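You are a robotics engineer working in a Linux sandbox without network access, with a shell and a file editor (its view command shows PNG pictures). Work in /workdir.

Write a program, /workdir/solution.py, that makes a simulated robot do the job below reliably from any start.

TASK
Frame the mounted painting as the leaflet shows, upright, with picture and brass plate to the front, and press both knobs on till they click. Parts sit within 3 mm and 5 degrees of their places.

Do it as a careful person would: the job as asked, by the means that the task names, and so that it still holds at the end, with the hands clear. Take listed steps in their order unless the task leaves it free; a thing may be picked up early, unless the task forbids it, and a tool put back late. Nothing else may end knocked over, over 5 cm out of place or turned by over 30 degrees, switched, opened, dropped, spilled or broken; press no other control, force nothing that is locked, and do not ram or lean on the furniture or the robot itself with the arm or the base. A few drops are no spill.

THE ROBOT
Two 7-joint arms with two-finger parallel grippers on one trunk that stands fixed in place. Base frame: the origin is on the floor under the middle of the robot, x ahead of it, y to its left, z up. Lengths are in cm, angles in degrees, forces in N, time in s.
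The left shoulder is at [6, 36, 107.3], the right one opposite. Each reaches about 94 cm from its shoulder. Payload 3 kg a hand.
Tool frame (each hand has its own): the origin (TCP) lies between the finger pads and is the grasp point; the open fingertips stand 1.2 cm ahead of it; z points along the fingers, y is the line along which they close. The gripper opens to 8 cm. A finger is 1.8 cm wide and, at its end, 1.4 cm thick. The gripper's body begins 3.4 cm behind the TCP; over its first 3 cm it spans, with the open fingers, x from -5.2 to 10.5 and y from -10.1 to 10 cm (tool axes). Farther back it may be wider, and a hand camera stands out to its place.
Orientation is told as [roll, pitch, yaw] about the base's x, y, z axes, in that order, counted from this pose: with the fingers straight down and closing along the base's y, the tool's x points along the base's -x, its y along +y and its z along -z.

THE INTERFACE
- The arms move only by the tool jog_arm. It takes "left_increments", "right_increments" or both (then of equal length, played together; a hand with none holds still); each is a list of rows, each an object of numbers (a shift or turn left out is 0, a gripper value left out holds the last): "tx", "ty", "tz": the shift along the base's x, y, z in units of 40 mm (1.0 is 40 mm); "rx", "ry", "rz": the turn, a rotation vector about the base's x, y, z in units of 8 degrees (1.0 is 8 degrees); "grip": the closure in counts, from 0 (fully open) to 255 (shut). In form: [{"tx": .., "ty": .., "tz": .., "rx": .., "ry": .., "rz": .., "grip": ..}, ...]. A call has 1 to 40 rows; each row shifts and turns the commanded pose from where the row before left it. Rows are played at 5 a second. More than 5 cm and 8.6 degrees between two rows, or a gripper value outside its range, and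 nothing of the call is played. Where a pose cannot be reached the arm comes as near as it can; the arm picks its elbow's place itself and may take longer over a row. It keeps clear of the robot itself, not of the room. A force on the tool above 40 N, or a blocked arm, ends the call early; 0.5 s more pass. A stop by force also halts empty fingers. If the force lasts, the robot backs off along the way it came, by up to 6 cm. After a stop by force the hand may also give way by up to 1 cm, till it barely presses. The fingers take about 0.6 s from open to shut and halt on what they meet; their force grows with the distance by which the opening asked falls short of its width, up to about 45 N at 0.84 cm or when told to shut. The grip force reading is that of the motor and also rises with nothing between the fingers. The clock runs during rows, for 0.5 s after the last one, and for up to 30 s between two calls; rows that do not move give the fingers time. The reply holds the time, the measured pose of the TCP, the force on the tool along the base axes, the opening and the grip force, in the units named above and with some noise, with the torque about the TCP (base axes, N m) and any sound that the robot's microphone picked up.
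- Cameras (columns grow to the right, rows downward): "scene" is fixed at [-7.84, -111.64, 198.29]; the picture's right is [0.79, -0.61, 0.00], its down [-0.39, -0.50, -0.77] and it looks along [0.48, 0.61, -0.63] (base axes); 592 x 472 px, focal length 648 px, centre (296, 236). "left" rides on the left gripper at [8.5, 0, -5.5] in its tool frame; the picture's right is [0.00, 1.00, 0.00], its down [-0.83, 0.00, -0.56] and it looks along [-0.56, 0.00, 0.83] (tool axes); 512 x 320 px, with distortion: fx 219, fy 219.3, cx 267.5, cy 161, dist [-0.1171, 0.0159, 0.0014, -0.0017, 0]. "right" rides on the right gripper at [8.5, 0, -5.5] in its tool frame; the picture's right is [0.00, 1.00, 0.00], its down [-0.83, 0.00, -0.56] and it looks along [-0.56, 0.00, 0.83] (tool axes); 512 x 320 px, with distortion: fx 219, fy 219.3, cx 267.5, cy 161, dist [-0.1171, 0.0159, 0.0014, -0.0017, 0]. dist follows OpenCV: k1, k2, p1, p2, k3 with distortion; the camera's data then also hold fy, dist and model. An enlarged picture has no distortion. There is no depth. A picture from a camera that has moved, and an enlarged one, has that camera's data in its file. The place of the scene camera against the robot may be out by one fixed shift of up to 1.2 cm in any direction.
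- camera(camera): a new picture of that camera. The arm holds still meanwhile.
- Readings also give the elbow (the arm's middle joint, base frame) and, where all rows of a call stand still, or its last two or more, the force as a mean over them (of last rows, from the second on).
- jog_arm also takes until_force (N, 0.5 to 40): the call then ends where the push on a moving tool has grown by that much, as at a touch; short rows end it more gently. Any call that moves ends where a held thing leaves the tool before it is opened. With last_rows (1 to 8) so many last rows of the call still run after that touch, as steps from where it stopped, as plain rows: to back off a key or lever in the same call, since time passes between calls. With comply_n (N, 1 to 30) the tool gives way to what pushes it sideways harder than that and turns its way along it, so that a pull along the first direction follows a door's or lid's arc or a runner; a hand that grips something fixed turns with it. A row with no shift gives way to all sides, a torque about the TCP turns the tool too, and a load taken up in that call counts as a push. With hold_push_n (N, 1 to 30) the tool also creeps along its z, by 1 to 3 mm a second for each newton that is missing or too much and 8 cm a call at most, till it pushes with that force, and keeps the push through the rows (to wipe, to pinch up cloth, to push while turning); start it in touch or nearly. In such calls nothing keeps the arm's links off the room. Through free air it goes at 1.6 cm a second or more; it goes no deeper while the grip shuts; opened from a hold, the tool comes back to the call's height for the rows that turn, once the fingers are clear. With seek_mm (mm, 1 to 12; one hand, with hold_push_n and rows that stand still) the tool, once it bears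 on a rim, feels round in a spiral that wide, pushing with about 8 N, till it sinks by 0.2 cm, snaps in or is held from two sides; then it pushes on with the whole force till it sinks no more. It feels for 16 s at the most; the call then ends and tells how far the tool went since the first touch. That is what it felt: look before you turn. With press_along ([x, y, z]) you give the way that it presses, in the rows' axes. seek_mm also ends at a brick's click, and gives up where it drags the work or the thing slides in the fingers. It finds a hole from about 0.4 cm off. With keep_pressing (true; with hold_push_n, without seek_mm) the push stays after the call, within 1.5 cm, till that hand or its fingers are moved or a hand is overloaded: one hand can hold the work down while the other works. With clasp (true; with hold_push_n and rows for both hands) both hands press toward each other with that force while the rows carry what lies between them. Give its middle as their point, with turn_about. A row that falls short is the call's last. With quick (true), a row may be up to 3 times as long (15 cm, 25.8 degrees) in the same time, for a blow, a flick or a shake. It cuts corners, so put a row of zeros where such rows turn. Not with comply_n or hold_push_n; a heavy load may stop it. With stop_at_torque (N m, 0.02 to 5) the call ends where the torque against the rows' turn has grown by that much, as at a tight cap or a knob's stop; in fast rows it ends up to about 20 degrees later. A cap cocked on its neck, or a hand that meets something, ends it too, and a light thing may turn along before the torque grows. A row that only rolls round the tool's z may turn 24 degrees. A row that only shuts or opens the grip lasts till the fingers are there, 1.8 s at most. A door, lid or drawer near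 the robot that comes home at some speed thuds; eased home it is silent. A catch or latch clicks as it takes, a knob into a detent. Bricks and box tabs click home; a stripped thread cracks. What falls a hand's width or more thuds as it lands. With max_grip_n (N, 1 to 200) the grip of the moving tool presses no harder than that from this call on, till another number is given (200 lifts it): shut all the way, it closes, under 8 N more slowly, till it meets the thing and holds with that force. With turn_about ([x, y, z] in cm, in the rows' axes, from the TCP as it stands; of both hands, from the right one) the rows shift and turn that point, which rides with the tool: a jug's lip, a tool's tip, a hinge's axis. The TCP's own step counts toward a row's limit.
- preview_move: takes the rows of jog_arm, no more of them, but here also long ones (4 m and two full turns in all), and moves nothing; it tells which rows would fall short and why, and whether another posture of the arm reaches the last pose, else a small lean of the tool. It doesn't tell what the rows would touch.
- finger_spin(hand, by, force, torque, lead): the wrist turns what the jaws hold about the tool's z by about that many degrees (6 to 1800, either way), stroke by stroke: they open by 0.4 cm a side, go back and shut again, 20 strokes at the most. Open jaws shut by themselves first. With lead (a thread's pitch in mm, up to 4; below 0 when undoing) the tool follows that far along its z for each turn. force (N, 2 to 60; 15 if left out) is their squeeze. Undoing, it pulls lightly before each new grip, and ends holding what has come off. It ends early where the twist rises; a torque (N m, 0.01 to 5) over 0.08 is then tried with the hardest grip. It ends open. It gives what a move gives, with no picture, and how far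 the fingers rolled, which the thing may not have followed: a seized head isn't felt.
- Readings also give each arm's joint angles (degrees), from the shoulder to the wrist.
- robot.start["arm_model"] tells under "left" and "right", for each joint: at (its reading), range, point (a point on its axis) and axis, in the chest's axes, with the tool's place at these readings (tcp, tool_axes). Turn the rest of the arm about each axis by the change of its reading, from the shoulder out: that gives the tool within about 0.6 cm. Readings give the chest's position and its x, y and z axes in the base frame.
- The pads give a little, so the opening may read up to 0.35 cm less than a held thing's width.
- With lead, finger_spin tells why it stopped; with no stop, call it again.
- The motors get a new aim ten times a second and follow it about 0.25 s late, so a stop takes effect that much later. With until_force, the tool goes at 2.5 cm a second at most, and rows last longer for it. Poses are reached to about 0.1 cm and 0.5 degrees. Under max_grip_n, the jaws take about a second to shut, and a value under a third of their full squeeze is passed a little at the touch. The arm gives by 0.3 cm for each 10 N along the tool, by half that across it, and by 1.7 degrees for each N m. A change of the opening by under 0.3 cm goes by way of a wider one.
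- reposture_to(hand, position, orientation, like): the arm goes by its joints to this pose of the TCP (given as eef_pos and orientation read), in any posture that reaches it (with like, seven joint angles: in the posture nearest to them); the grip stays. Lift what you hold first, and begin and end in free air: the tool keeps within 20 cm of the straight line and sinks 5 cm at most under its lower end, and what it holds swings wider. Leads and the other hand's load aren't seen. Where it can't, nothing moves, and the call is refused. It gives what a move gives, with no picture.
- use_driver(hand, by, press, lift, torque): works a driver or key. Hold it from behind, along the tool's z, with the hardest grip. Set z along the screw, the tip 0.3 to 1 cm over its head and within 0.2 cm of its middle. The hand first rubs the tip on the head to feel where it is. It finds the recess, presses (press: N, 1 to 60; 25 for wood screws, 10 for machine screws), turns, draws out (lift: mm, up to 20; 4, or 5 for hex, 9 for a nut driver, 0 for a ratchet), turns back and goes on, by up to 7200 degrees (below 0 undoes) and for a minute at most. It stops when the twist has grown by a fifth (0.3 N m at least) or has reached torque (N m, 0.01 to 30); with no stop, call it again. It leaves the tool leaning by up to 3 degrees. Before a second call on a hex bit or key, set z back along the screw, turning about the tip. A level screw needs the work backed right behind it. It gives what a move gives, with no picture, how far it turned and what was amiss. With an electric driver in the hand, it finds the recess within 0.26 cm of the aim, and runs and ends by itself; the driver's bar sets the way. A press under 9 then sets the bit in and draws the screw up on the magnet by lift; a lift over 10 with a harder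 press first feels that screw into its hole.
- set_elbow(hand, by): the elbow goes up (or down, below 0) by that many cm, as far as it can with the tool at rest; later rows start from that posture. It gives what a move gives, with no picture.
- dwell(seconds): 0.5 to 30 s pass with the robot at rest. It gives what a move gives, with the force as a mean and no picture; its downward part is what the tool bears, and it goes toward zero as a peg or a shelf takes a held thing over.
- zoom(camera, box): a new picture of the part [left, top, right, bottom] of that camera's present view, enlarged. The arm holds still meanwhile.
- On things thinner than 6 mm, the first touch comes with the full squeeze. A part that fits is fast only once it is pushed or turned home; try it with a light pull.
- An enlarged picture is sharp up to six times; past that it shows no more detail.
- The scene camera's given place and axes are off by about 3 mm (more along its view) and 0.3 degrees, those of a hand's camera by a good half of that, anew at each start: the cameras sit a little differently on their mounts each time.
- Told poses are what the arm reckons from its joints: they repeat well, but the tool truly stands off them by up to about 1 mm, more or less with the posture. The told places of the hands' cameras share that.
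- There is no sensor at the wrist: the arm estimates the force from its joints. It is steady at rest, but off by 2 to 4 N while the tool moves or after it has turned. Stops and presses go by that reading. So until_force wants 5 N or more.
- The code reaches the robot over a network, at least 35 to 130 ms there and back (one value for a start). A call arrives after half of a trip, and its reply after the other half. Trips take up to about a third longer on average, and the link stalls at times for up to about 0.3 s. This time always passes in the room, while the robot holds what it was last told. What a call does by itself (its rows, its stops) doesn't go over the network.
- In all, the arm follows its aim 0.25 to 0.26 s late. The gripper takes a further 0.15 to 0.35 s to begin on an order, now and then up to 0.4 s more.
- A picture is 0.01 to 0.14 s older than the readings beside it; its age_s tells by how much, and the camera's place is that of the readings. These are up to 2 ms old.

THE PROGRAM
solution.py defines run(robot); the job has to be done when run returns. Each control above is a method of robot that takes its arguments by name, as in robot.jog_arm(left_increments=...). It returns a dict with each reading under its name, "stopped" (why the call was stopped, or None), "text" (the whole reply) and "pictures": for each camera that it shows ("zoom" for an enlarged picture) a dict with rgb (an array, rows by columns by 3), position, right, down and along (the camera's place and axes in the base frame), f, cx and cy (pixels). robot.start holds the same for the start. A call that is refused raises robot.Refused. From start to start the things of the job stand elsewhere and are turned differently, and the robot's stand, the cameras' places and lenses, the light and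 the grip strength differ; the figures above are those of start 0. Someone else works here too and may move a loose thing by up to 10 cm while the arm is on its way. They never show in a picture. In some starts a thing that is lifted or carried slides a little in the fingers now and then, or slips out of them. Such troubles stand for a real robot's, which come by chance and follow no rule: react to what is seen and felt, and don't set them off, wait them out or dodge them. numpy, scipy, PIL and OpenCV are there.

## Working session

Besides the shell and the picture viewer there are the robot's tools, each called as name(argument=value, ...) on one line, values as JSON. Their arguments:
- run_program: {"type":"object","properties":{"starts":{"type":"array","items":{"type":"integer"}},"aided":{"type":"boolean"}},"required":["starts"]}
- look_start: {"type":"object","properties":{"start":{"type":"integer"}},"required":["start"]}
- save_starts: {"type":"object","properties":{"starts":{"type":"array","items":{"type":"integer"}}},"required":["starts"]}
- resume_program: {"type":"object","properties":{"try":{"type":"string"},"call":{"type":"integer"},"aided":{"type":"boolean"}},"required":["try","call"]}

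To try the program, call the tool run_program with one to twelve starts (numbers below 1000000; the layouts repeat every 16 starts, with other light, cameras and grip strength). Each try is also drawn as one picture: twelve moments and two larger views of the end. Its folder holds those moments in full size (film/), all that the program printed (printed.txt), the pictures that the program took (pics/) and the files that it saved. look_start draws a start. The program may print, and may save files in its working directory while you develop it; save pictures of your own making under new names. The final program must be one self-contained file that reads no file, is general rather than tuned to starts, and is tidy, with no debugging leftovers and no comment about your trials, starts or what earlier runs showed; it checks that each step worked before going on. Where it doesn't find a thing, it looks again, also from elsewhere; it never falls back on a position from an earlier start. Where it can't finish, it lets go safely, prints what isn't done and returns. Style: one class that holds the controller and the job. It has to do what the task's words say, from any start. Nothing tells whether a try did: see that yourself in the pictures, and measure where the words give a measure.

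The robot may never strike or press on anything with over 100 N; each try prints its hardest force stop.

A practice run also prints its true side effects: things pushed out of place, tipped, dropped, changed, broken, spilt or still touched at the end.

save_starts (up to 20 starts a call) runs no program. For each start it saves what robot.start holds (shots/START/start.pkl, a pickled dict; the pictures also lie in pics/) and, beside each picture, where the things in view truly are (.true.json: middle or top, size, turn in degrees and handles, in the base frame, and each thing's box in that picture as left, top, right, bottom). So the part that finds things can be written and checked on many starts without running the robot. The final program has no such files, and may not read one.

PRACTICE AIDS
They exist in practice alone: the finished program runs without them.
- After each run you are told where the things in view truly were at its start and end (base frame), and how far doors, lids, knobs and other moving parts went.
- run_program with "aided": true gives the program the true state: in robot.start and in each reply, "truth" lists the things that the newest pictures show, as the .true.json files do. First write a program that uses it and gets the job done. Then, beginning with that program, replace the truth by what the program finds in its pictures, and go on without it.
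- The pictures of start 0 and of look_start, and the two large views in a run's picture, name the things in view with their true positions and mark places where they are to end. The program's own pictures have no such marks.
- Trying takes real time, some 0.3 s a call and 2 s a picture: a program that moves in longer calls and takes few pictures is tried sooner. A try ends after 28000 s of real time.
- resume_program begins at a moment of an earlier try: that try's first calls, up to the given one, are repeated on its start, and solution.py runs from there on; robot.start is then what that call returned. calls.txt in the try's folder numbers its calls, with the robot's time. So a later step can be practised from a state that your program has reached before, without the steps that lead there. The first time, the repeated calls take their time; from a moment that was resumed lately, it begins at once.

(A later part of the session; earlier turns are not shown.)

```bash
cd /workdir/dev; sed -n 470,900p ctl.py
```

```text
        return quality

    def refind(self, part, views, reach=1.5):
        """Updates where a part on the table is; raises if the pictures don't show it near there."""
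        before = part.pose
        if (self.match_knob if part.kind == "knob" else self.match)(part, views, reach) < 0.4:
            move_group(self.group_of(part), before @ inverse(part.pose))
            part.examined = False
            raise RuntimeError(f"the {part.kind} is not where it was")

    def examine(self, part):
        """Looks closely from two sides at a newly found part, to tell on which of its sides it rests."""
        hand, points = "left" if middle_of(part)[1] > -6 else "right", corners_of(boxes_of([part]))
        self.rest(OTHER[hand])
        views = []
        for side in (1, -1):
            self.look_at(hand, points, (-0.4, 0.6 * side, 1), 19 if part.kind == "knob" else 26, 16, [part])
            views.append(self.photo(hand, points, 3.0))
        if part.kind in ("post", "rail"):
            length = part.pose[:3, 2] if part.kind == "post" else np.cross(part.pose[:3, 1], Z)
            spot, trials = placed(*middle_of(part)[:2], self.table_high[2], np.degrees(np.arctan2(length[1], length[0]))), []
            for rest, _ in resting_poses(part.kind):
                part.pose = spot @ rest
                trials.append((self.match(part, views), part.pose))
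            part.pose = max(trials, key=lambda trial: trial[0])[1]
        self.refind(part, views)
        part.examined = True

    def still_there(self, part, hand):
        """Whether a hand's camera, from where it is, shows a part's edges where they should be."""
        group, before = self.group_of(part), part.pose
        share, count = self.measure([self.photo(hand, corners_of(boxes_of(group)), 1.5)], [self.body(part)])[0]
        move_group(group, before @ inverse(part.pose))
        return share > 0.45 or count < 15

    def calibrate(self, hand):
        """Finds how a hand's camera really sits, from where it shows the open fingers' pads."""
        self.set_opening(hand, 8)
        for _ in range(2):
            tool = self.tool(hand)
            pads = new_part("open pads", tool)
            view = self.photo(hand, apply(tool, SHAPES[pads.kind].edges[:, :3]), 1.4)
            view.robot = []
            shifts = np.array([shift(*step) for step in itertools.product(np.arange(-0.7, 0.75, 0.1), repeat=3)])
            move_group([pads], likely_motions([view], [pads], [], shifts, 0.08)[0])
            if self.measure([view], [([pads], view.pose, np.array([0.3, 0.3, 0.3, 0, 0, 0.1]))])[0][0] > 0.75:
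                self.mount[hand] = inverse(pads.pose) @ view.pose
                return
            self.nudge(hand, 8 * Z + 8 * SIDE[hand] * Y)

    def best_fit(self, part, views, motions, frame, slack, count=8):
        """Fits a part from where it is and from the likeliest of the motions, and keeps the best fit."""
        start, trials = part.pose, []
        for motion in [np.eye(4)] + likely_motions(views, [part], self.but([part]), motions, 0.15, count):
            part.pose = motion @ start
            share, points = self.measure(views, [([part], frame, slack)])[0]
            trials.append((share * min(1, points / 15) + (0 if trials else 0.08), part.pose))
        quality, part.pose = max(trials, key=lambda trial: trial[0])
        return quality

    def inspect_load(self, part, views):
        """Measures how a held part sits between the fingers, in which it may have slid and turned."""
        tool = self.tool(part.holder)
        part.pose = tool @ inverse(pinched(part.kind, inverse(part.in_hand)))
        motions = plane_motions(tool @ turn(X, 90), 2.1, 0.3, 24, 1.0)
        quality = self.best_fit(part, views, motions, tool, BETWEEN_PADS)
        if quality > 0.45:
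            part.in_hand = squared(inverse(tool) @ part.pose)
        part.pose = tool @ part.in_hand
        return quality > 0.45

    def ribbing(self, post, hand):
        """How strongly the side of a post that faces a hand's camera is striped like its grooves."""
        side = np.sign(apply(inverse(post.pose), (self.tool(hand) @ self.mount[hand])[:3, 3])[1])
        face = apply(post.pose, GROOVED_FACE * [1, side, 1])
        view = self.photo(hand, face.reshape(-1, 3))
        pixels = project(view, face)
        covered = hidden(view.pose[:3, 3], face.reshape(-1, 3), view.robot, 0.3).reshape(face.shape[:2])
        shown = (in_picture(view, pixels) & ~covered).all(0)
        if shown.sum() < 5:
            raise RuntimeError("the post's side can't be seen")
        across = GROOVED_FACE[:, 0, 0]
        profile = np.log(sample(view.rgb.sum(-1).astype(np.float32) + 20, pixels)[:, shown]).mean(1)
        profile = (profile - np.polyval(np.polyfit(across, profile, 2), across)) * np.hanning(len(across))
        return side, 4 * abs((profile * np.exp(2j * np.pi * across / 0.66)).mean())

    def find_grooves(self, post, hand):
        side, strength = self.ribbing(post, hand)
        if (strength > 0.08) != (side > 0):
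            post.pose, post.in_hand = post.pose @ turn(Z, 180), post.in_hand @ turn(Z, 180)

    # ------------------------------------------------------------ taking and giving

    def close_on(self, hand, part, grasp):
        """Shuts the fingers on a part and tells whether they hold something of its width."""
        self.set_opening(hand, 0)
        width = grasp_width(part.kind, grasp)
        return max(0.3 * width, width - 0.45) < self.opening(hand) < width + 0.25

    def take_hold(self, hand, part):
        part.holder, part.width = hand, self.opening(hand)
        part.in_hand = inverse(pinched(part.kind, inverse(part.pose) @ self.tool(hand)))
        part.pose = self.tool(hand) @ part.in_hand

    def pick_route(self, hand, part, grasp, twist, tilt):
        """The tool's poses up to where the fingers shut, and those that follow.

        Fingers that come twisted or tilted against a part square it as they shut. A sheet beyond
        the reach of an upright hand is hooked by its top edge and leaned over, block and all.
        """
        square = part.pose @ grasp
        if not part.block:
            spin = turn(Z, twist) @ turn(np.cross(square[:3, 1], Z), tilt)
            tool = shift(0, 0, 0.02 * abs(tilt)) @ about(square[:3, 3], spin) @ square
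            return [tool @ shift(0, 0, -6.5), tool @ shift(0, 0, -3.2), tool], [shift(0, 0, 5) @ tool]
        near = np.sign(part.pose[:3, 0] @ (self.chain[hand].points[0] - part.pose[:3, 3]))
        coming = []
        for share in (0, 0.5, 1):
            pose = part.pose @ about((3 * near, 0, -SLOT_FLOOR), turn(Y, near * share * 0.55 * tilt))
            skew = (1 - share) * tilt
            coming.append(pose @ about(SHEET_HEIGHT * Z, turn(Y, near * skew))
                          @ shift(0.03 * near * skew) @ grasp)
        way = sliding_way(pose, self.bound[part.kind]) if part.kind in self.bound else [pose]
        going = [pose @ grasp for pose in way + [way[-1] @ shift(0, 0, 4.5)]]
        return [coming[0] @ shift(0, 0, -back) for back in (6.4, 3.2)] + coming, going

    def pick_plan(self, part, choices, extra=(), ignore=()):
        """The best way to take a part, or None. choices: for each hand, its grasps with their penalties."""
        found = []
        for hand, grasps in choices.items():
            obstacles = self.obstacles(hand, list(ignore) + ([part] if part.block else []), other_arm=False) + list(extra)
            alike = {}
            for grasp, penalty in grasps:
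                if abs((part.pose @ grasp)[2, 1]) < 0.2 and (part.pose @ grasp)[2, 2] < 0.05:
                    for twist, tilt, spare, risk in approaches(part.kind)[:1 if part.kind in self.bound else None]:
                        opening = round(grasp_width(part.kind, grasp), 1) + spare
                        alike.setdefault(opening, []).append(((grasp, twist, tilt), penalty + risk))
            for opening, options in alike.items():
                routes = [sum(self.pick_route(hand, part, *option[0]), [])[::-1] for option in options]
                for plan in self.plans(hand, routes, self.hand_boxes(hand, opening), obstacles,
                                       [option[1] for option in options])[:1]:
                    plan.approach, plan.opening = options[plan.index][0], opening
                    found.append(plan)
        return min(found, key=lambda plan: plan.cost, default=None)

    def make_way(self, part, choices, waiting=()):
        """A plan for taking a part; what would be in the arm's way is first moved aside."""
        plan = self.pick_plan(part, choices)
        movable = [other for other in self.loose() if other.kind in MOVABLE and not any(other is p for p in (part, *waiting))]
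        free = self.pick_plan(part, choices, ignore=[member for other in movable for member in self.group_of(other)])
        if free and (plan is None or plan.cost > free.cost + 2.5):
            swept = [b for angles in free.angles for b in self.whole_arm(free.hand, angles, free.opening)]
            for other in movable:
                if box_clearance([np.eye(4)], boxes_of(self.group_of(other)), swept)[0] < 1.0:
                    if other.block:
                        self.slide_aside(other, swept + self.frame_room())
                    else:
                        self.park(other, swept + self.frame_room(), (part, *waiting))
            plan = self.pick_plan(part, choices)
        return plan

    def grip(self, part, plan):
        """Shuts the fingers on a part on the table or in its block; returns the pose that lifts it."""
        if plan is None:
            raise RuntimeError(f"no hand can get at the {part.kind}")
        hand, grasp, block = plan.hand, plan.approach[0], part.block
        self.rest(OTHER[hand])
        self.set_opening(hand, plan.opening)
        self.travel(hand, plan.angles[-1])
        expected = part.pose
        self.refind(part, [self.photo(hand, corners_of(boxes_of(self.group_of(part))), 2.5)])
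        if part.kind == "knob":
            part.pose = part.pose @ turn(Z, yaw_of(inverse(part.pose) @ expected))
        if distance(part.pose, expected)[1] > 25:
            part.examined = False
            raise RuntimeError(f"the {part.kind} doesn't lie as it seemed to")
        coming, going = self.pick_route(hand, part, *plan.approach)
        self.glide(hand, coming[0])
        blocked = self.glide(hand, *coming[1:3], step=0.5, until_force=9)["stopped"] or not self.still_there(part, hand)
        if not blocked and plan.approach[2] and block:
            blocked = self.glide(hand, *coming[3:], step=0.5, until_force=9)["stopped"]
        if blocked or not self.close_on(hand, part, grasp):
            self.set_opening(hand, plan.opening)
            self.glide(hand, *[pose for pose in coming[2::-1] if pose[2, 3] > self.tool(hand)[2, 3] - 1], step=0.8)
            part.examined = False
            raise RuntimeError(f"the fingers missed the {part.kind}")
        before, part.pose = part.pose, coming[-1] @ inverse(grasp)
        self.take_hold(hand, part)
        part.origin = part.pose
        if part.kind in self.bound:
            self.glide(hand, *going[:-1], step=0.8)
            block.pose = self.bound.pop(part.kind) @ inverse(before) @ block.pose
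        return going[-1]

    def pick(self, part, plan):
        lifted = self.grip(part, plan)
        part.block = None
        self.glide(plan.hand, lifted, step=0.6)

    def let_go(self, hand, spare=1.6, back=5.0):
        part = self.load(hand)
        if part:
            part.holder = None
        self.set_opening(hand, self.opening(hand) + spare)
        self.glide(hand, self.tool(hand) @ shift(0, 0, -back))

    def hand_over(self, part, grasps):
        """Passes a held part to the other hand, which takes it with one of the grasps."""
        giver, taker = part.holder, OTHER[part.holder]
        is_post = part.kind == "post"
        for _ in range(3):
            self.meet(part, grasps)
            facing = self.tool(giver)[:3, 1]
            facing = facing * np.sign(facing @ (self.chain[taker].points[0] - middle_of(part)))
            if is_post and abs(part.in_hand[1, 1]) < 0.7:
                facing = self.tool(giver)[:3, 2]
            points = corners_of(boxes_of([part]))
            self.look_at(taker, points, facing + 0.6 * Z + 0.3 * SIDE[taker] * Y, 28, 35, [part])
            if self.inspect_load(part, [self.photo(taker, points, 3.0)]):
                break
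        else:
            raise RuntimeError(f"the {part.kind} can't be made out in the {giver} hand")
        if is_post:
            self.find_grooves(part, taker)
        opening = grasp_width(part.kind, grasps[0][0]) + 2.5
        found = self.taking_plans(part, [part.pose], grasps, opening, self.whole_arm(giver))
        if not found:
            self.rest(taker)
            self.meet(part, grasps)
            found = self.taking_plans(part, [part.pose], grasps, opening, self.whole_arm(giver))
        if not found:
            raise RuntimeError(f"the {taker} hand can't get at the {part.kind}")
        grasp = grasps[found[0].index][0]
        self.set_opening(taker, opening)
        self.travel(taker, found[0].angles[-1])
        self.inspect_load(part, [self.photo(taker, corners_of(boxes_of([part])), 2.0)])
        goal = part.pose @ grasp
        self.glide(taker, goal @ shift(0, 0, -3.0))
        blocked = self.glide(taker, goal, step=0.5, until_force=9)["stopped"]
        if blocked or not self.close_on(taker, part, grasp):
            self.set_opening(taker, opening)
            self.glide(taker, goal @ shift(0, 0, -6))
            raise RuntimeError(f"the {taker} hand missed the {part.kind}")
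        self.take_hold(taker, part)
        self.let_go(giver, 2.5)

    def taking_plans(self, part, poses, grasps, opening, extra=(), penalty=0.0):
        taker = OTHER[part.holder]
        routes = [[pose @ grasp @ shift(0, 0, -back) for back in (0, 3, 6.5)] for pose in poses for grasp, _ in grasps]
        penalty = (np.reshape(penalty, (-1, 1)) + [grasp[1] for grasp in grasps]).ravel()
        obstacles = self.obstacles(taker, [part], other_arm=False) + list(extra)
        return self.plans(taker, routes, self.hand_boxes(taker, opening), obstacles, penalty, most=200)

    def meet(self, part, grasps):
        """Holds a part out over the table so that the other hand can take it."""
        giver, taker = part.holder, OTHER[part.holder]
        opening = grasp_width(part.kind, grasps[0][0]) + 2.5
        for count in (400, 1200):
            poses, penalty = [], []
            for _ in range(count):
                x, y, z = self.random.uniform((62, -16, 88), (76, 16, 114))
                lean, pitch, yaw = self.random.uniform((-10, -25, -40), (85, 25, 40))
                poses.append(placed(x, y, z, yaw) @ turn(X, -lean * SIDE[taker]) @ turn(Y, pitch)
                             @ turn(Z, 90 * self.random.integers(4)) @ inverse(SHAPES[part.kind].boxes[0][0]))
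                penalty.append((z - 88) / 30 + max(0, 68 - x) / 8)
            tools = np.array(poses) @ inverse(part.in_hand)
            obstacles = self.obstacles(giver, other_arm=False)
            giving = self.plans(giver, np.stack([tools @ shift(0, 0, -5), tools], 1), self.hand_boxes(giver),
                                obstacles, penalty, margin=2.0, most=count // 2)[:60]
            taking = self.taking_plans(part, [poses[plan.index] for plan in giving], grasps, opening,
                                       penalty=[plan.cost for plan in giving]) if giving else []
            for take in taking:
                give = giving[take.index // len(grasps)]
                arms = self.whole_arm(giver, give.angles[0], 5) + self.whole_arm(giver, give.angles[1])
                if clearance(*arm_boxes(self.chain[taker], take.angles, self.hand_boxes(taker, opening)), arms).min() > 1.2:
                    self.rest(taker)
                    self.travel(giver, give.angles[-1])
                    return
        raise RuntimeError(f"the hands find no way to pass the {part.kind}")

    # ------------------------------------------------------------ making room

    def free_grasps(self, part):
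        """For each hand, the grasps with which a part can be moved about the table."""
        if part.pose[2, 2] < 0.9:
            return dict.fromkeys(HANDS, tumbling_grasps(part) if part.kind == "knob" else side_grasps(part.kind))
        return dict.fromkeys(HANDS, seating_grasps(part.kind) + leaning_grasps(part.kind))

    def frame_room(self, place=None):
        """The space that the finished frame takes, with room for the hands that work on it."""
        return moved(self.plinth.pose if place is None else place, [box((-5, -11, -2), (5, 11, 23))])

    def slide_aside(self, sheet, keep_clear):
        """Slides a sheet with its block out of the given boxes; it is slid back when it is taken."""
        home, group = self.bound.get(sheet.kind, sheet.pose), self.group_of(sheet)
        boxes, others = moved(inverse(sheet.pose), boxes_of(group)), boxes_of(self.but(group))
        moves = sorted(itertools.product(range(-90, 91, 10), range(-24, 25, 2)), key=lambda m: abs(m[0]) / 6 + abs(m[1]))
        for swing, length in moves:
            end = sheet.pose @ turn(Z, swing) @ shift(length)
            foot = corners_of(moved(end, boxes[1:]))[:, :2]
            if ((foot > self.table_low[:2] + 1) & (foot < self.table_high[:2] - 1)).all() \
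                    and box_clearance([end], boxes, keep_clear)[0] > 2.0 \
                    and box_clearance(sliding_way(sheet.pose, end), boxes, others).min() > 0.8:
                self.bound[sheet.kind] = end
                try:
                    plan = self.pick_plan(sheet, self.free_grasps(sheet))
                    if plan:
                        self.grip(sheet, plan)
                        self.let_go(plan.hand, 2.5)
                        return
                finally:
                    self.bound[sheet.kind] = home
        raise RuntimeError(f"there is no room for the {sheet.kind}")

    def free_places(self, part, attitude, keep_clear):
        """Poses outside the given boxes at which a part can be left, and a penalty for each."""
        if part.kind in GROOVE_X:
            slots = [block.pose @ placed(0, 0, SLOT_FLOOR, yaw) for block in self.loose() if block.kind == "block"
                     for yaw in (0, 180)]
            return np.reshape(slots, (-1, 4, 4)), np.zeros(len(slots))
        boxes = SHAPES[part.kind].boxes
        centre = (attitude @ boxes[0][0])[:3, 3]
        lying = shift(-centre[0], -centre[1], self.table_high[2] - corners_of(moved(attitude, boxes))[:, 2].min()) @ attitude
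        spots = np.array(list(itertools.product(range(58, 86, 2), range(-72, 40, 2), (0, 20, -20, 45, -45, 90, -90))))
        poses = np.array([placed(x, y, 0, yaw) for x, y, yaw in spots]) @ lying
        corners = corners_of(boxes) @ poses[:, :3, :3].transpose(0, 2, 1) + poses[:, None, :3, 3]
        brink = np.minimum(corners[..., :2] - self.table_low[:2], self.table_high[:2] - corners[..., :2]).min((1, 2))
        room = box_clearance(poses, boxes, boxes_of(self.but([part])) + keep_clear)
        penalty = np.linalg.norm(spots[:, :2] - centre[:2], axis=1) / 25 + np.abs(spots[:, 2]) / 120
        penalty += np.maximum(4 - room, 0) / 2 + np.maximum((9 if part.kind == "knob" else 3) - brink, 0) / 3
        good = (brink > 2) & (room > 1)
        return poses[good], penalty[good]

    def parking_plan(self, part, hand, grasp, keep_clear):
        """How a hand that holds a part with the grasp can put it down, or None. A fallen knob is turned up."""
        attitude = part.origin if part.holder else part.pose
        fallen, reach = part.kind == "knob" and attitude[2, 2] < 0.7, (attitude @ grasp)[:3, 2]
        if fallen and reach[2] > -0.96:
            attitude, fallen = about(attitude[:3, 3], turn(unit(np.cross(-reach, Z)), TUMBLE)) @ attitude, False
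        poses, penalty = self.free_places(part, attitude, keep_clear)
        if fallen:
            room = box_clearance(poses @ tumbling_grasps(part)[0][0], PALM + finger_boxes(4.2), boxes_of(self.but([part])))
            penalty += 5 * (room < 1)
        found = self.plans(hand, np.stack([poses @ grasp, shift(0, 0, 5) @ poses @ grasp], 1),
                           self.hand_boxes(hand, grasp_width(part.kind, grasp) + 1.6, loaded=False),
                           self.obstacles(hand, [part], other_arm=False) + keep_clear, penalty)
        return found[0] if found else None

    def carrying_plans(self, part, keep_clear):
        """The plans for taking a part after which it can be put down outside the given boxes, the best first."""
        options = []
        for hand, grasps in self.free_grasps(part).items():
            plan = self.pick_plan(part, {hand: grasps})
            parking = plan and self.parking_plan(part, hand, plan.approach[0], keep_clear)
            if parking:
                options.append((plan.cost + parking.cost, hand, plan))
        return [option[2] for option in sorted(options)]

    def park(self, part, keep_clear, waiting=()):
        """Moves a part to a free patch of the table outside the given boxes."""
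        if part.holder is None:
            found = self.carrying_plans(part, keep_clear)
            if not found:
                self.make_way(part, self.free_grasps(part), waiting)
                found = self.carrying_plans(part, keep_clear)
            self.pick(part, found[0] if found else None)
        hand, grasp = part.holder, inverse(part.in_hand)
        plan = self.parking_plan(part, hand, grasp, keep_clear) or self.parking_plan(part, hand, grasp, [])
        if plan is None:
            raise RuntimeError(f"there is no room for the {part.kind}")
        self.rest(OTHER[hand])
        self.travel(hand, plan.angles[-1])
        self.glide(hand, shift(0, 0, 2.5) @ plan.route[0])
        self.nudge(hand, -2.6 * Z, step=0.3, until_force=6)
        self.let_go(hand, back=6.5)
        part.pose = plan.route[0] @ inverse(grasp)
        if part.kind not in GROOVE_X:
            self.refind(part, [self.photo(hand, corners_of(boxes_of([part])), 3.5)], 2.5)

    def workplace(self):
        """Where the plinth is to stand: in reach of both hands and clear of the sheets."""
        height = self.plinth.pose[2, 3]
        places = [placed(x, y, height) for x in (62, 63, 64, 65) for y in range(-16, 2)]
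        stands = boxes_of(self.all_of("block", "leaflet", *GROOVE_X))
        room = [box_clearance([between(self.plinth.pose, place, s) for s in np.linspace(0.3, 1, 8)],
                              SHAPES["plinth"].boxes, stands).min() for place in places]
        cost = [abs(p[0, 3] - 64) * 0.3 + abs(p[1, 3] + 6) * 0.3 + 2 * max(0, 2 - r) for p, r in zip(places, room)]
        return places[int(np.argmin(cost))]

    def place_plinth(self):
        """Clears the way, and slides the plinth under two fingertips to where both hands reach it."""
        plinth, place = self.plinth, self.workplace()
        way = [b for s in np.linspace(0, 1, 9) for b in moved(between(plinth.pose, place, s), SHAPES["plinth"].boxes)]
        frame = self.frame_room(place)
        for part in self.all_of("rail") + self.all_of("post") + self.all_of("knob"):
            grasps = self.free_grasps(part) if part.kind == "post" else dict.fromkeys(HANDS, seating_grasps(part.kind))
            if (box_clearance([part.pose], SHAPES[part.kind].boxes, way)[0] < 0.8
                    or not self.pick_plan(part, grasps, way[-1:] if part.kind == "post" else frame, self.all_of(*GROOVE_X))):
                self.park(part, way + frame)
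        tips = [shift(x) @ turn(Z, yaw) for x in (0, -1.5) for yaw in (0, 180)]
        for _ in range(3):
            if distance(plinth.pose, place)[0] > 1.8 or distance(plinth.pose, place)[1] > 5:
                self.drag(plinth, place, [(tip, abs(tip[0, 3]) / 3) for tip in tips], 8)
        plinth.home = True

    def drag(self, part, place, tips, opening):
        """Slides a flat part to a place under two fingertips. tips: frames on its top for them, with penalties."""
        presses, penalty = [], []
        for (tip, cost), lean in itertools.product(tips, (0, 12, -12, 24, -24, 36, -36)):
            press = tip @ turn(Y, lean) @ DOWN
            lowest = corners_of(moved(inverse(tip) @ press, finger_boxes(opening)))[:, 2].min()
            presses.append(tip @ shift(0, 0, -lowest) @ inverse(tip) @ press)
            penalty.append(cost + abs(lean) / 50)
        way = [between(part.pose, place, share) for share in np.linspace(0, 1, 5)]
        routes = [[shift(0, 0, 6) @ place @ press] + [pose @ press for pose in way[::-1]]
                  + [shift(0, 0, 7) @ part.pose @ press] for press in presses]
        found = [plan for hand in HANDS for plan in self.plans(
            hand, routes, self.hand_boxes(hand, opening), self.obstacles(hand, [part], other_arm=False), penalty, 0.1)]
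        if not found:
            raise RuntimeError(f"no hand can slide the {part.kind}")
        plan = min(found, key=lambda plan: plan.cost)
        hand, press = plan.hand, presses[plan.index]
        self.rest(OTHER[hand])
        self.set_opening(hand, opening)
        self.travel(hand, plan.angles[-1])
        self.refind(part, [self.photo(hand)])
        self.glide(hand, shift(0, 0, 7) @ part.pose @ press)
        blocked = self.glide(hand, shift(0, 0, 1) @ part.pose @ press, step=0.5, until_force=9)["stopped"]
        if blocked or not self.still_there(part, hand) \
                or not self.nudge(hand, -1.8 * Z, step=0.25, until_force=6)["stopped"]:
            self.nudge(hand, 6 * Z)
```

```bash
cd /workdir/dev; sed -n 900,1382p ctl.py
```

```text
            self.nudge(hand, 6 * Z)
            raise RuntimeError(f"the fingers missed the {part.kind}")
        self.nudge(hand, (0, 0, 0), hold=4, hold_push_n=12, press_along=[0, 0, -1])
        start, touch = part.pose, inverse(part.pose) @ self.tool(hand)
        self.glide(hand, *[between(start, place, share) @ touch for share in (0.25, 0.5, 0.75, 1)], step=0.7,
                   hold_push_n=12, press_along=[0, 0, -1])
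        motion = self.tool(hand) @ inverse(start @ touch)
        part.pose = shift(*(motion @ start)[:2, 3], start[2, 3]) @ turn(Z, yaw_of(motion)) @ shift(-start[:3, 3]) @ start
        self.nudge(hand, 7 * Z)
        self.refind(part, [self.photo(hand)], 2.5)

    # ------------------------------------------------------------ putting together

    def seats(self, part):
        """The places still open for a part, as poses in the plinth's axes."""
        if part.kind in GROOVE_X:
            return [shift(GROOVE_X[part.kind], 0, 0)]
        if part.kind == "rail":
            return [placed(0, 0, POST_HEIGHT, yaw) for yaw in (0, 180)]
        taken = [other.seat[1, 3] for other in self.all_of(part.kind) if other.seat is not None]
        sides = [y for y in (SOCKET_Y, -SOCKET_Y) if y not in taken]
        if part.kind == "post":
            return [placed(0, y, 0, 180 * (y > 0)) for y in sides]
        return [placed(0, y, POST_HEIGHT + RAIL_HEIGHT, yaw) for y in sides for yaw in range(0, 360, 30)]

    @staticmethod
    def stroke(part, grasp):
        """Heights over its seat at which a part begins to go in, and at which the hand lets it go."""
        if part.kind not in GROOVE_X:
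            return {"post": TENON, "rail": DOWEL, "knob": DOWEL - RAIL_HEIGHT}[part.kind], 0.0
        fingertips = corners_of(moved(grasp, finger_boxes(1.5)))[:, 2].min()
        return POST_HEIGHT, max(0.0, SHEET_HEIGHT + 0.35 - fingertips)

    def seating_plans(self, part, hand, grasps):
        """How a hand that holds the part with one of the grasps could put it in its place."""
        options, routes = [], []
        for (grasp, penalty), seat in itertools.product(grasps, self.seats(part)):
            entry, release = self.stroke(part, grasp)
            tool = seat @ grasp
            if abs(tool[int(part.kind == "knob"), 1]) > 0.8 and tool[2, 2] < -0.85 and release < 4.5:
                askew = abs(tool[:3, 1] @ (-1, -0.27 * SIDE[hand], 0)) * (part.kind == "knob")
                options.append((grasp, seat, penalty + 3 * askew))
                heights = (release, (release + entry) / 2, entry + 3)
                routes.append([self.plinth.pose @ shift(0, 0, height) @ tool for height in heights])
        carried = self.hand_boxes(hand, grasp_width(part.kind, grasps[0][0]) + 1.2, loaded=False)
        found = self.plans(hand, routes, carried, self.obstacles(hand, [part], other_arm=False),
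                           [option[2] for option in options], margin=0.05)
        for plan in found:
            plan.grasp, plan.seat, _ = options[plan.index]
        return found

    def fetch(self, part):
        """Gets a part into a hand that can seat it, and returns that hand's plan."""
        kind = part.kind
        proper = {hand: [(plan.grasp, plan.cost) for plan in self.seating_plans(part, hand, seating_grasps(kind))]
                  for hand in HANDS}
        for _ in range(4):
            if part.holder is None:
                passing = leaving_room(kind, side_grasps(kind), seating_grasps(kind)) if part.pose[2, 2] < 0.7 else []
                plan = self.make_way(part, {
                    hand: proper[hand] + leaving_room(kind, passing, proper[OTHER[hand]])
                    + [(grasp, penalty + 5) for grasp, penalty in passing] for hand in HANDS})
                if plan:
                    self.pick(part, plan)
                else:
                    self.park(part, self.frame_room() + (boxes_of([part]) if part.pose[2, 2] > 0.7 else []))
        for _ in range(4 if part.holder else 0):
            held = [(inverse(part.in_hand), 0.0)]
            found = self.seating_plans(part, part.holder, held)
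            if found:
                return found[0]
            grasps = leaving_room(kind, proper[OTHER[part.holder]], held)
            if not grasps:
                grasps = leaving_room(kind, side_grasps(kind), held)
                grasps = leaving_room(kind, grasps, proper[part.holder]) or grasps
            self.hand_over(part, grasps or side_grasps(kind))
        raise RuntimeError(f"no hand can bring the {kind} to its place")

    def sight(self, part, seat, wide=False):
        """Measures a part that hangs over its place together with the frame; returns both cameras' views."""
        hand, entry = part.holder, self.stroke(part, inverse(part.in_hand))[0]
        width = {"post": 3.5, "knob": 2.5}.get(part.kind, 8.5)
        above = 3 if part.kind in ("rail", "knob") else 16 if wide else 7
        place = self.plinth.pose @ shift(seat[:3, 3] + Z * (entry if part.kind != "post" else 0))
        views = [self.photo(OTHER[hand], apply(place, corners_of([box((-1.6, -width, -4), (1.6, width, above + 2))]))),
                 self.photo(hand, apply(place, corners_of([box((-3, -width, -2), (3, width, 4))])))]
        if not self.inspect_load(part, views):
            raise RuntimeError(f"the {part.kind} can't be made out in the {hand} hand")
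        tool, before = self.tool(hand), placed(*self.plinth.pose[:3, 3], yaw_of(self.plinth.pose))
        move_group(self.frame, before @ inverse(self.plinth.pose))
        matches = self.measure(views, [([part], tool, BETWEEN_PADS), (self.frame, before, STANDING)], (ARM_SLACK, 0))
        part.in_hand = squared(inverse(tool) @ part.pose)
        if matches[1][0] < 0.4:
            move_group(self.frame, before @ inverse(self.plinth.pose))
            raise RuntimeError("the frame is not where it was")
        return views

    def wedged(self, views):
        """Whether the pictures show a post pushed aside, as it is by a sheet that has missed its groove."""
        posts = self.all_of("post")
        upright = [post.pose for post in posts]
        self.measure(views, [([post], post.pose, IN_SOCKET) for post in posts], reaches=(14, 10, 6, 4, 3))
        leans = [apply(inverse(pose) @ post.pose, POST_HEIGHT * Z)[1] for pose, post in zip(upright, posts)]
        for pose, post in zip(upright, posts):
            post.pose = pose
        return min(leans) < -0.33

    def present(self, part):
        """Holds a part over its place in view of the other hand's camera; returns that place."""
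        for _ in range(3):
            plan = self.fetch(part)
            hand, helper, width = plan.hand, OTHER[plan.hand], 2 if part.kind in ("post", "knob") else 7
            self.rest(helper)
            self.travel(hand, plan.angles[-1])
            place = self.plinth.pose @ shift(plan.seat[:3, 3] + Z * self.stroke(part, plan.grasp)[0])
            swept = [(middle, half + 1) for angles in plan.angles for middle, half in self.whole_arm(hand, angles, 2)]
            toward, top = place[:3, :3] @ (-1, 0.2 * SIDE[helper], 0.6), 7
            if part.kind == "knob":
                gap = self.tool(hand)[:3, 0]
                toward, top = gap * np.sign(gap @ (-1, 0.5 * SIDE[helper], 0)) + 0.3 * Z, 4
            self.look_at(helper, apply(place, corners_of([box((-1, -width, -2), (1, width, top))])),
                         toward, 26, 16, [part] + self.frame, swept)
            self.sight(part, plan.seat, wide=True)
            if distance(inverse(part.in_hand), plan.grasp)[1] < 6:
                return plan.seat
        raise RuntimeError(f"the {part.kind} keeps turning in the fingers")

    def height_over(self, part, seat):
        return (inverse(self.plinth.pose @ seat) @ part.pose)[2, 3]

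    def over(self, part, seat, height, aside=(0.0, 0.0), tilt=0.0):
        """The tool's pose that holds a part at a height over its entry; a tilt lifts one of a sheet's corners."""
        entry = self.stroke(part, inverse(part.in_hand))[0]
        tilting = about(seat[:3, 3] + np.sign(tilt) * SHEET_WIDTH / 2 * Y, turn(X, -tilt))
        return self.plinth.pose @ shift(*aside, entry + height) @ tilting @ seat @ inverse(part.in_hand)

    def depth(self, part, seat):
        """How far the highest corner of a part's foot has gone in."""
        middle, half = SHAPES[part.kind].boxes[0]
        foot = apply(inverse(self.plinth.pose @ seat) @ part.pose, rectangle(*half[:2], 0, 0))
        return self.stroke(part, inverse(part.in_hand))[0] - foot[:, 2].max()

    def close_in(self, part, seat):
        """Brings a part just over its entry and measures it there."""
        hand = part.holder
        for _ in range(3):
            if self.depth(part, seat) < -1.5:
                self.glide(hand, self.over(part, seat, -self.depth(part, seat)), step=1.0)
            if self.glide(hand, self.over(part, seat, 0.7), step=0.5, hold=1, until_force=8)["stopped"]:
                self.nudge(hand, 2 * Z)
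                self.sight(part, seat, wide=True)
                continue
            self.sight(part, seat)
            if abs(self.depth(part, seat) + 0.7) < 0.4:
                return
            self.nudge(hand, Z)
        raise RuntimeError(f"the {part.kind} can't be brought over its place")

    def try_entry(self, part, seat, aside):
        """Lowers a part a little way into its place, and tells whether it went in.

        A sheet goes in with one corner, slides to the floor of that groove, and is then set straight.
        """
        hand, is_sheet = part.holder, part.kind in GROOVE_X
        side = SIDE[hand] * is_sheet
        tip = np.array([0, side * SHEET_WIDTH / 2, -TENON * (part.kind == "post")])
        self.settle(hand, self.over(part, seat, 0.6, aside - (0, 0.25 * side), 3.5 * side), apply(part.in_hand, tip))
        lowest = self.depth(part, seat) + SHEET_WIDTH * np.sin(np.radians(3.5)) * is_sheet
        stopped = self.nudge(hand, (lowest - (0.5 if is_sheet else 0.65)) * Z, step=0.1, until_force=6)["stopped"]
        if is_sheet and not stopped:
            way = ((-0.5, 0.17, 3.5), (-0.5, 0.17, 0), (-0.9, 0.1, 0))
            stopped = self.glide(hand, *[self.over(part, seat, height, (aside[0], y * side), tilt * side)
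                                         for height, y, tilt in way], step=0.2, until_force=8)["stopped"]
        if part.kind not in ("post", "knob") and self.depth(part, seat) > 0.3 and self.wedged(self.sight(part, seat)):
            return False
        return self.depth(part, seat) > (0.45 if stopped else 0.3)

    def start_in(self, part, seat):
        """Feels for the entry in a widening spiral, looking again in between."""
        compact = part.kind in ("post", "knob")
        for k in range(16 if compact else 8):
            if k % 4 == 0 or not compact:
                self.close_in(part, seat)
            if self.try_entry(part, seat, 0.045 * np.sqrt(k) * np.array([np.cos(2.4 * k), np.sin(2.4 * k)])):
                return
            self.nudge(part.holder, (0.8 if compact else 2.0) * Z)
        raise RuntimeError(f"the {part.kind} won't go in")

    def push_home(self, part, seat):
        """Lowers a sheet as far as the fingers can go with it; presses any other part into its place."""
        hand, force = part.holder, PUSH.get(part.kind)
        if force:
            self.nudge(hand, -(self.height_over(part, seat) + 0.5 + 0.03 * force) * Z, step=0.15, until_force=force)
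            return
        for _ in range(4):
            entry, release = self.stroke(part, inverse(part.in_hand))
            way = [self.over(part, seat, height) for height in (-self.depth(part, seat), release - entry)]
            self.glide(hand, *way, step=0.5, until_force=9)
            if self.wedged([self.photo(OTHER[hand], corners_of(boxes_of(self.all_of("post"))))]):
                break
            if self.height_over(part, seat) < release + 1.0:
                return
            self.nudge(hand, 0.3 * Z)
            self.sight(part, seat, wide=True)
            if self.depth(part, seat) < 0.1:
                break
        raise RuntimeError(f"the {part.kind} jams in its grooves")

    def install(self, part):
        """Fetches a part, lines it up over its place, lowers it home and checks that it sits there."""
        seat = self.present(part)
        hand, self.clicked = part.holder, False
        try:
            self.start_in(part, seat)
            self.push_home(part, seat)
        except RuntimeError:
            if part.holder:
                self.nudge(hand, max(self.depth(part, seat) + 3, 0) * Z, step=0.8)
            if part.holder or self.depth(part, seat) < 0.3:
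                raise
        self.let_go(hand, 1.2)
        self.variety = 0.0
        part.seat, self.parts = seat, self.but([part]) + [part]
        self.confirm(part, hand)

    def confirm(self, part, hand):
        """Makes sure that a part is in its seat, pressing it down if it isn't home yet."""
        quality, height = self.check_seat(part, HANDS)
        if quality < 0.6:
            self.rest(hand)
            self.look_at(OTHER[hand], corners_of(boxes_of([part])), (-0.7, 0.5 * SIDE[OTHER[hand]], 1), 26, 20, self.frame)
            quality, height = self.check_seat(part, [OTHER[hand]])
        if quality < 0.6:
            self.parts = self.but([part])
            raise RuntimeError(f"the {part.kind} is not in its place")
        part.pose = self.plinth.pose @ shift(0, 0, height) @ part.seat
        part.home = height < 0.25 and (self.clicked or part.kind != "knob")
        if not part.home:
            self.press(part)

    def check_seat(self, part, hands):
        """How well the cameras, from where they are, show a part over its seat, and how high it stands there."""
        part.pose = self.plinth.pose @ part.seat
        views = [self.photo(hand, corners_of(boxes_of([part])), 3.0) for hand in hands]
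        self.measure(views, [([other for other in self.frame if other is not part], self.plinth.pose, STANDING)], ARM_SLACK)
        part.pose = self.plinth.pose @ part.seat
        lifts = np.array([shift(0, 0, z) for z in np.arange(0, self.stroke(part, np.eye(4))[0], 0.1)])
        return self.best_fit(part, views, lifts, part.pose, SEATED, 3), self.height_over(part, part.seat)

    def press(self, part):
        """Presses with shut fingers on the top of a part that stands in its seat but isn't home."""
        top = corners_of(SHAPES[part.kind].boxes)[:, 2].max()
        presses = [self.plinth.pose @ shift(part.seat[:3, 3]) @ top_grasp(top + 1.2, yaw) for yaw in range(0, 360, 90)]
        height = max(self.height_over(part, part.seat), 4.5 * (part.kind in GROOVE_X))
        routes = [[shift(0, 0, z) @ press for z in (0.3, height + 3)] for press in presses]
        found = [plan for hand in HANDS for plan in self.plans(
            hand, routes, self.hand_boxes(hand, 0), self.obstacles(hand, [part], other_arm=False), margin=0.05)]
        if not found:
            raise RuntimeError(f"no hand can press on the {part.kind}")
        plan = min(found, key=lambda plan: plan.cost)
        hand, force = plan.hand, PUSH.get(part.kind, 10) + 4
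        self.rest(OTHER[hand])
        self.set_opening(hand, 0)
        self.travel(hand, plan.angles[-1])
        self.clicked = False
        self.nudge(hand, -(height + 3.5 + 0.03 * force) * Z, step=0.2, until_force=force)
        self.nudge(hand, Z)
        self.nudge(hand, -1.6 * Z, step=0.15, until_force=6)
        height = self.tool(hand)[2, 3] - presses[plan.index][2, 3]
        self.nudge(hand, 4 * Z)
        part.pose, part.home = self.plinth.pose @ shift(0, 0, max(height, 0)) @ part.seat, height < 0.3
        if not part.home:
            raise RuntimeError(f"the {part.kind} won't go home")

    def undone(self):
        """The parts that are not home yet, in the leaflet's order."""
        return [kind for kind in ORDER for _ in range(KIT.get(kind, 1) - sum(part.home for part in self.all_of(kind)))]

    def work(self):
        self.survey()
        if not self.all_of("plinth"):
            raise RuntimeError("the plinth is nowhere to be seen")
        for part in self.held():
            if part.kind != self.undone()[0] or not self.plinth.home:
                self.park(part, self.frame_room())
        for part in self.loose():
            if part.kind in ("plinth", *PUSH) and not (part.examined or part.home or self.held()):
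                self.examine(part)
        if len(self.frame) == 1 and not self.held():
            self.place_plinth()
        while self.undone():
            kind = self.undone()[0]
            waiting = [part for part in self.all_of(kind) if not part.home]
            if not waiting:
                raise RuntimeError(f"the {kind} is nowhere to be seen")
            part = max(waiting, key=lambda part: (part.seat is not None, part.holder is not None, part.pose[1, 3]))
            (self.install if part.seat is None else self.press)(part)

    def run(self):
        for hand in HANDS:
            self.calibrate(hand)
        last = None
        for _ in range(SETBACKS):
            try:
                self.work()
                break
            except (RuntimeError, self.robot.Refused) as trouble:
                self.report(trouble)
                self.variety, last = (self.variety + 1.5) * (str(trouble) == last), str(trouble)
        for hand in HANDS:
            self.rest(hand)

    def report(self, trouble):
        print(f"Looking again: {trouble}.")

    def mask(self, view, what="table"):
        """1 where the picture shows the bare table top (or brass, or brown board), 0 elsewhere."""
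        green, yellow = np.moveaxis(view.tint - self.table_tint[view.camera], -1, 0)
        if what == "brass":
            return np.float32((yellow > 0.3) & (yellow > -1.3 * green))
        if what == "brown":
            return np.float32(green < -0.36)
        if what == "paint":
            return np.float32((green > 0.1) | (yellow < -0.45) | (yellow > 0.4))
        green = green + 0.4 * np.minimum(yellow, 0) - 0.4 * np.maximum(yellow - 0.25, 0)
        return np.float32(np.clip((green + 0.15) / 0.07, 0, 1) * (view.rgb[..., 0] < 243))

    def shares(self, views, what, pose, points):
        """For each view that faces a part's front (-x), the share of its points that show a colour."""
        points, found = apply(pose, points).reshape(-1, 3), []
        for view in views:
            values, shown = look_up(view, self.mask(view, what), points)
            if shown.mean() > 0.5 and unit(points.mean(0) - view.pose[:3, 3]) @ pose[:3, 0] > 0.25:
                found.append(float(values[shown].mean()))
        return found

    def colour_share(self, views, what, points):
        """The share of the points that show a colour, in the views that have them in the picture."""
        looks = [look_up(view, self.mask(view, what), points) for view in views]
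        return float(np.median([values[shown].mean() for values, shown in looks if shown.mean() > 0.5] or [0]))

    def map_table(self, views):
        """Finds the table's colour and edges; returns a plan of it and how covered its cells are."""
        middle = lattice(shift(75, -12, self.table_high[2]), (18, 50, 0), 1.0).reshape(-1, 3)
        for hand in {view.camera for view in views} - set(self.table_tint):
            tints = [look_up(view, view.tint, middle) for view in views if view.camera == hand]
            self.table_tint[hand] = np.median(np.concatenate([tint[shown] for tint, shown in tints]), 0)
        plan = lattice(shift(82, -15, self.table_high[2] + 0.9), (34, 68, 0), CELL)[:, :, 0]
        looks = [look_up(view, self.mask(view), plan) for view in views]
        count = sum(shown.astype(int) for _, shown in looks)
        bare = np.minimum(sum(values * shown for values, shown in looks) / np.clip(count / 3, 1, 1.5), 1)
        xs, ys = plan[bare.mean(1) > 0.3, 0, 0], plan[0, bare.mean(0) > 0.3, 1]
        if not self.parts:
            self.table_low[:2], self.table_high[1] = (xs[0] - 1.3, ys[0] - 1.3), ys[-1] + 1.3
        on_table = ((plan[..., :2] > self.table_low[:2] + 1.3) & (plan[..., :2] < self.table_high[:2] - 1.3)).all(-1)
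        covered = (1 - bare) * on_table * (count > 0)
        return plan, np.float32(covered)

    def locate(self, part, views, plan, covered):
        """Finds a part among the covered cells that nothing known accounts for; tells whether it did."""
        group = self.group_of(part)
        known, cells = boxes_of([other for other in self.but(group) if other.kind != "pane"]), covered > 0.1
        witnesses = sum(look_up(view, view.tint, plan[cells])[1] & ~hidden(view.pose[:3, 3], plan[cells], known, 0.3)
                        for view in views)
        covered = covered.copy()
        covered[cells] *= witnesses >= 2
        yaws = {"knob": [0], "leaflet": range(-45, 46, 2)}.get(part.kind, range(-90, 90, 3))
        results = []
        for _ in range(6 if part.kind == "knob" else 1):
            trials = [(*footprint(plan, covered, size, yaws), rest) for rest, size in resting_poses(part.kind)]
            trials = trials[:1] if part.kind == "knob" else trials
            best, spot, _ = max(trials, key=lambda trial: trial[0])
            covered *= np.linalg.norm(plan[..., :2] - spot[:2, 3], axis=-1) > 2.5
            for score, spot, rest in trials:
                if score > max(-0.7, best - 0.15):
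                    move_group(group, shift(0, 0, self.table_high[2]) @ spot @ rest @ inverse(part.pose))
                    quality = self.match_knob(part, views, 1.0) if part.kind == "knob" else self.match(part, views, 1.0, 3)
                    results.append((quality, part.pose))
        if results:
            move_group(group, max(results, key=lambda result: result[0])[1] @ inverse(part.pose))
        return bool(results)

    def name_sheet(self, pose, views):
        """How unlike each of the four sheets the one at this pose looks."""
        def both_sides(what, points):
            return self.shares(views, what, pose, points) + self.shares(views, what, pose @ turn(Z, 180), points) or [0.5]

        clear, edge = (min(0.7 * np.percentile(both_sides("table", points), [50, 100]).sum(), 1) for points in (WINDOW, BORDER))
        brown = np.median(both_sides("brown", WINDOW))
        return {"board": clear + edge + 1 - brown, "painting": clear + edge + brown,
                "mount": 1 - clear + edge, "pane": 2 - clear - edge}

    def stock_blocks(self, views):
        """Tells from the pictures which of the missing sheets stands in which block."""
        trials = []
        for block in [part for part in self.loose() if part.kind == "block"]:
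            if any(not self.all_of(kind) for kind in GROOVE_X):
                sheet = new_part("pane", block.pose @ shift(0, 0, SLOT_FLOOR))
                sheet.block = block
                self.match(sheet, views, 0.75, 4.5)
                if self.measure(views, [([sheet], sheet.pose, IN_SLOT)])[0][0] > 0.5:
                    trials += [(cost, kind, sheet) for kind, cost in self.name_sheet(sheet.pose, views).items()]
        for cost, kind, sheet in sorted(trials, key=lambda trial: trial[0]):
            if cost < 1.0 and not self.all_of(kind) and not any(part is sheet for part in self.parts):
                sheet.kind = kind
                self.parts.append(sheet)
                if kind == "painting" and max(self.shares(views, "paint", sheet.pose, WINDOW), default=1) < 0.03:
                    sheet.pose = sheet.pose @ turn(Z, 180)

    def read_table(self, views):
        """Checks the known parts against the pictures, and looks for those that are missing."""
        plan, covered = self.map_table(views)
        for part in self.loose():
            before, group = part.pose, self.group_of(part)
            quality = self.match(part, views, 0.5, 0)
            if part.kind == "plinth" and quality < 0.45:
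                if not self.locate(part, views, plan, covered) or self.match(part, views, 0, 0) < quality + 0.15:
                    move_group(group, before @ inverse(part.pose))
            elif self.held():
                move_group(group, before @ inverse(part.pose))
            elif quality < 0.3:
                self.parts = self.but(group)
        if self.held():
            return
        for kind, count in KIT.items():
            if kind == "knob":
                self.measure(views, [self.body(part) for part in self.loose()], ARM_SLACK)
            for _ in range(count - len(self.all_of(kind))):
                part = new_part(kind, np.eye(4))
                self.parts.append(part)
                if not self.locate(part, views, plan, covered):
                    self.parts.pop()
                elif kind == "plinth" and max(self.shares(views, "brass", part.pose, PLATE), default=0) < 0.2:
                    part.pose = part.pose @ turn(Z, 180)
            if kind == "block":
                self.stock_blocks(views)
        for part in self.loose():
            if self.match(part, views, 0, 0) < 0.55 and not part.home:
                self.parts = self.but(self.group_of(part))

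    def loose(self):
        """One part of each group that stands on the table by itself."""
        return [part for part in self.parts if part.holder is None and part.seat is None
                and not any(other.block is part for other in self.parts)]

    def survey(self):
        """Looks over the whole table from several sides, and again from elsewhere if something is missing."""
        for spread in (0, 6, 9):
            self.read_table(self.survey_views(spread))
            if self.held() or len(self.parts) == sum(KIT.values()) + len(GROOVE_X):
                break

    def survey_views(self, spread=0):
        views, free = [], [hand for hand in HANDS if self.load(hand) is None]
        for hand in free if self.parts else ():
            self.rest(hand)
        self.unknown = [box((53, -90, 70), (130, 50, 99)), box((95, -90, 70), (130, 50, 110))]
        try:
            for hand in free:
                for eye, middle in SURVEY[hand]:
                    patch = corners_of([box((54, middle - 30, 75), (100, middle + 30, 75.1))])
                    toward = eye - patch.mean(0) + self.random.uniform(-spread, spread, 3) * [1, 2, 0]
                    self.look_at(hand, patch, toward, np.linalg.norm(toward), 6)
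                    views.append(self.photo(hand, patch, 3))
                self.rest(hand)
        finally:
            self.unknown = []
        return views


ORDER = ("post", "board", "painting", "mount", "pane", "rail", "knob")
SETBACKS = 12
KIT = {"leaflet": 1, "plinth": 1, "block": 4, "rail": 1, "post": 2, "knob": 2}
WINDOW = lattice(shift(0, 0, 10), (0, 3, 4.5), 0.3)
BORDER = np.concatenate([lattice(shift(0, y, 11), (0, 0, 5), 0.3) for y in (-5.6, 5.6)])
GROOVED_FACE = lattice(shift(0, 1.1, 13), (1.25, 0, 4), 0.05)[:, 0, ::5]
PLATE = lattice(shift(-4, 0, -1.2), (0, 2, 0.3), 0.25)
SURVEY = {"left": [((72, 0, 122), -2), ((66, 30, 120), 8), ((48, 14, 116), 4)],
          "right": [((52, -22, 118), -24), ((74, -26, 122), -28), ((64, -62, 118), -42)]}


def run(robot):
    Framer(robot).run()
```

```bash
cd /workdir/dev; sed -n 235,243p ../runs/020_start59/calls.txt | cut -c1-900; ls ../runs/020_start59/ | grep -v "^m0" ; grep -n "ARM_BOXES\|^PALM\|^SHOULDER\|^TRUNK\|def arm_boxes\|def arm_chain" geo.py
```

```text
235 405.5 s jog_arm
236 406.7 s jog_arm
237 408.4 s reposture_to
238 410.0 s reposture_to
239 411.6 s reposture_to
240 413.8 s reposture_to
241 416.0 s reposture_to
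242 419.6 s jog_arm
243 421.3 s reposture_to
calls.txt
film
film.png
log.txt
pics
printed.txt
solution.py
state_154.pkl
state_206.pkl
state_242.pkl
state_256.pkl
state_257.pkl
state_269.pkl
state_289.pkl
state_327.pkl
state_370.pkl
state_406.pkl
state_448.pkl
state_488.pkl
state_525.pkl
survey_25.pkl
survey_256.pkl
survey_269.pkl
134:PALM = [box((-2.8, -10.5, -6.0), (2.8, 10.5, -3.2)), box((-3.5, -10.6, -10.5), (3.5, 10.6, -6.0)),
137:TRUNK = [box((-40, -60, 0), (24, 60, 76)), box((-30, -18, 70), (10, 18, 122))]
138:SHOULDER = {hand: box((-8, 24 * SIDE[hand], 70), (17, 48 * SIDE[hand], 116)) for hand in HANDS}
163:def arm_chain(reading, hand):
205:def arm_boxes(chain, angles, carried):
```

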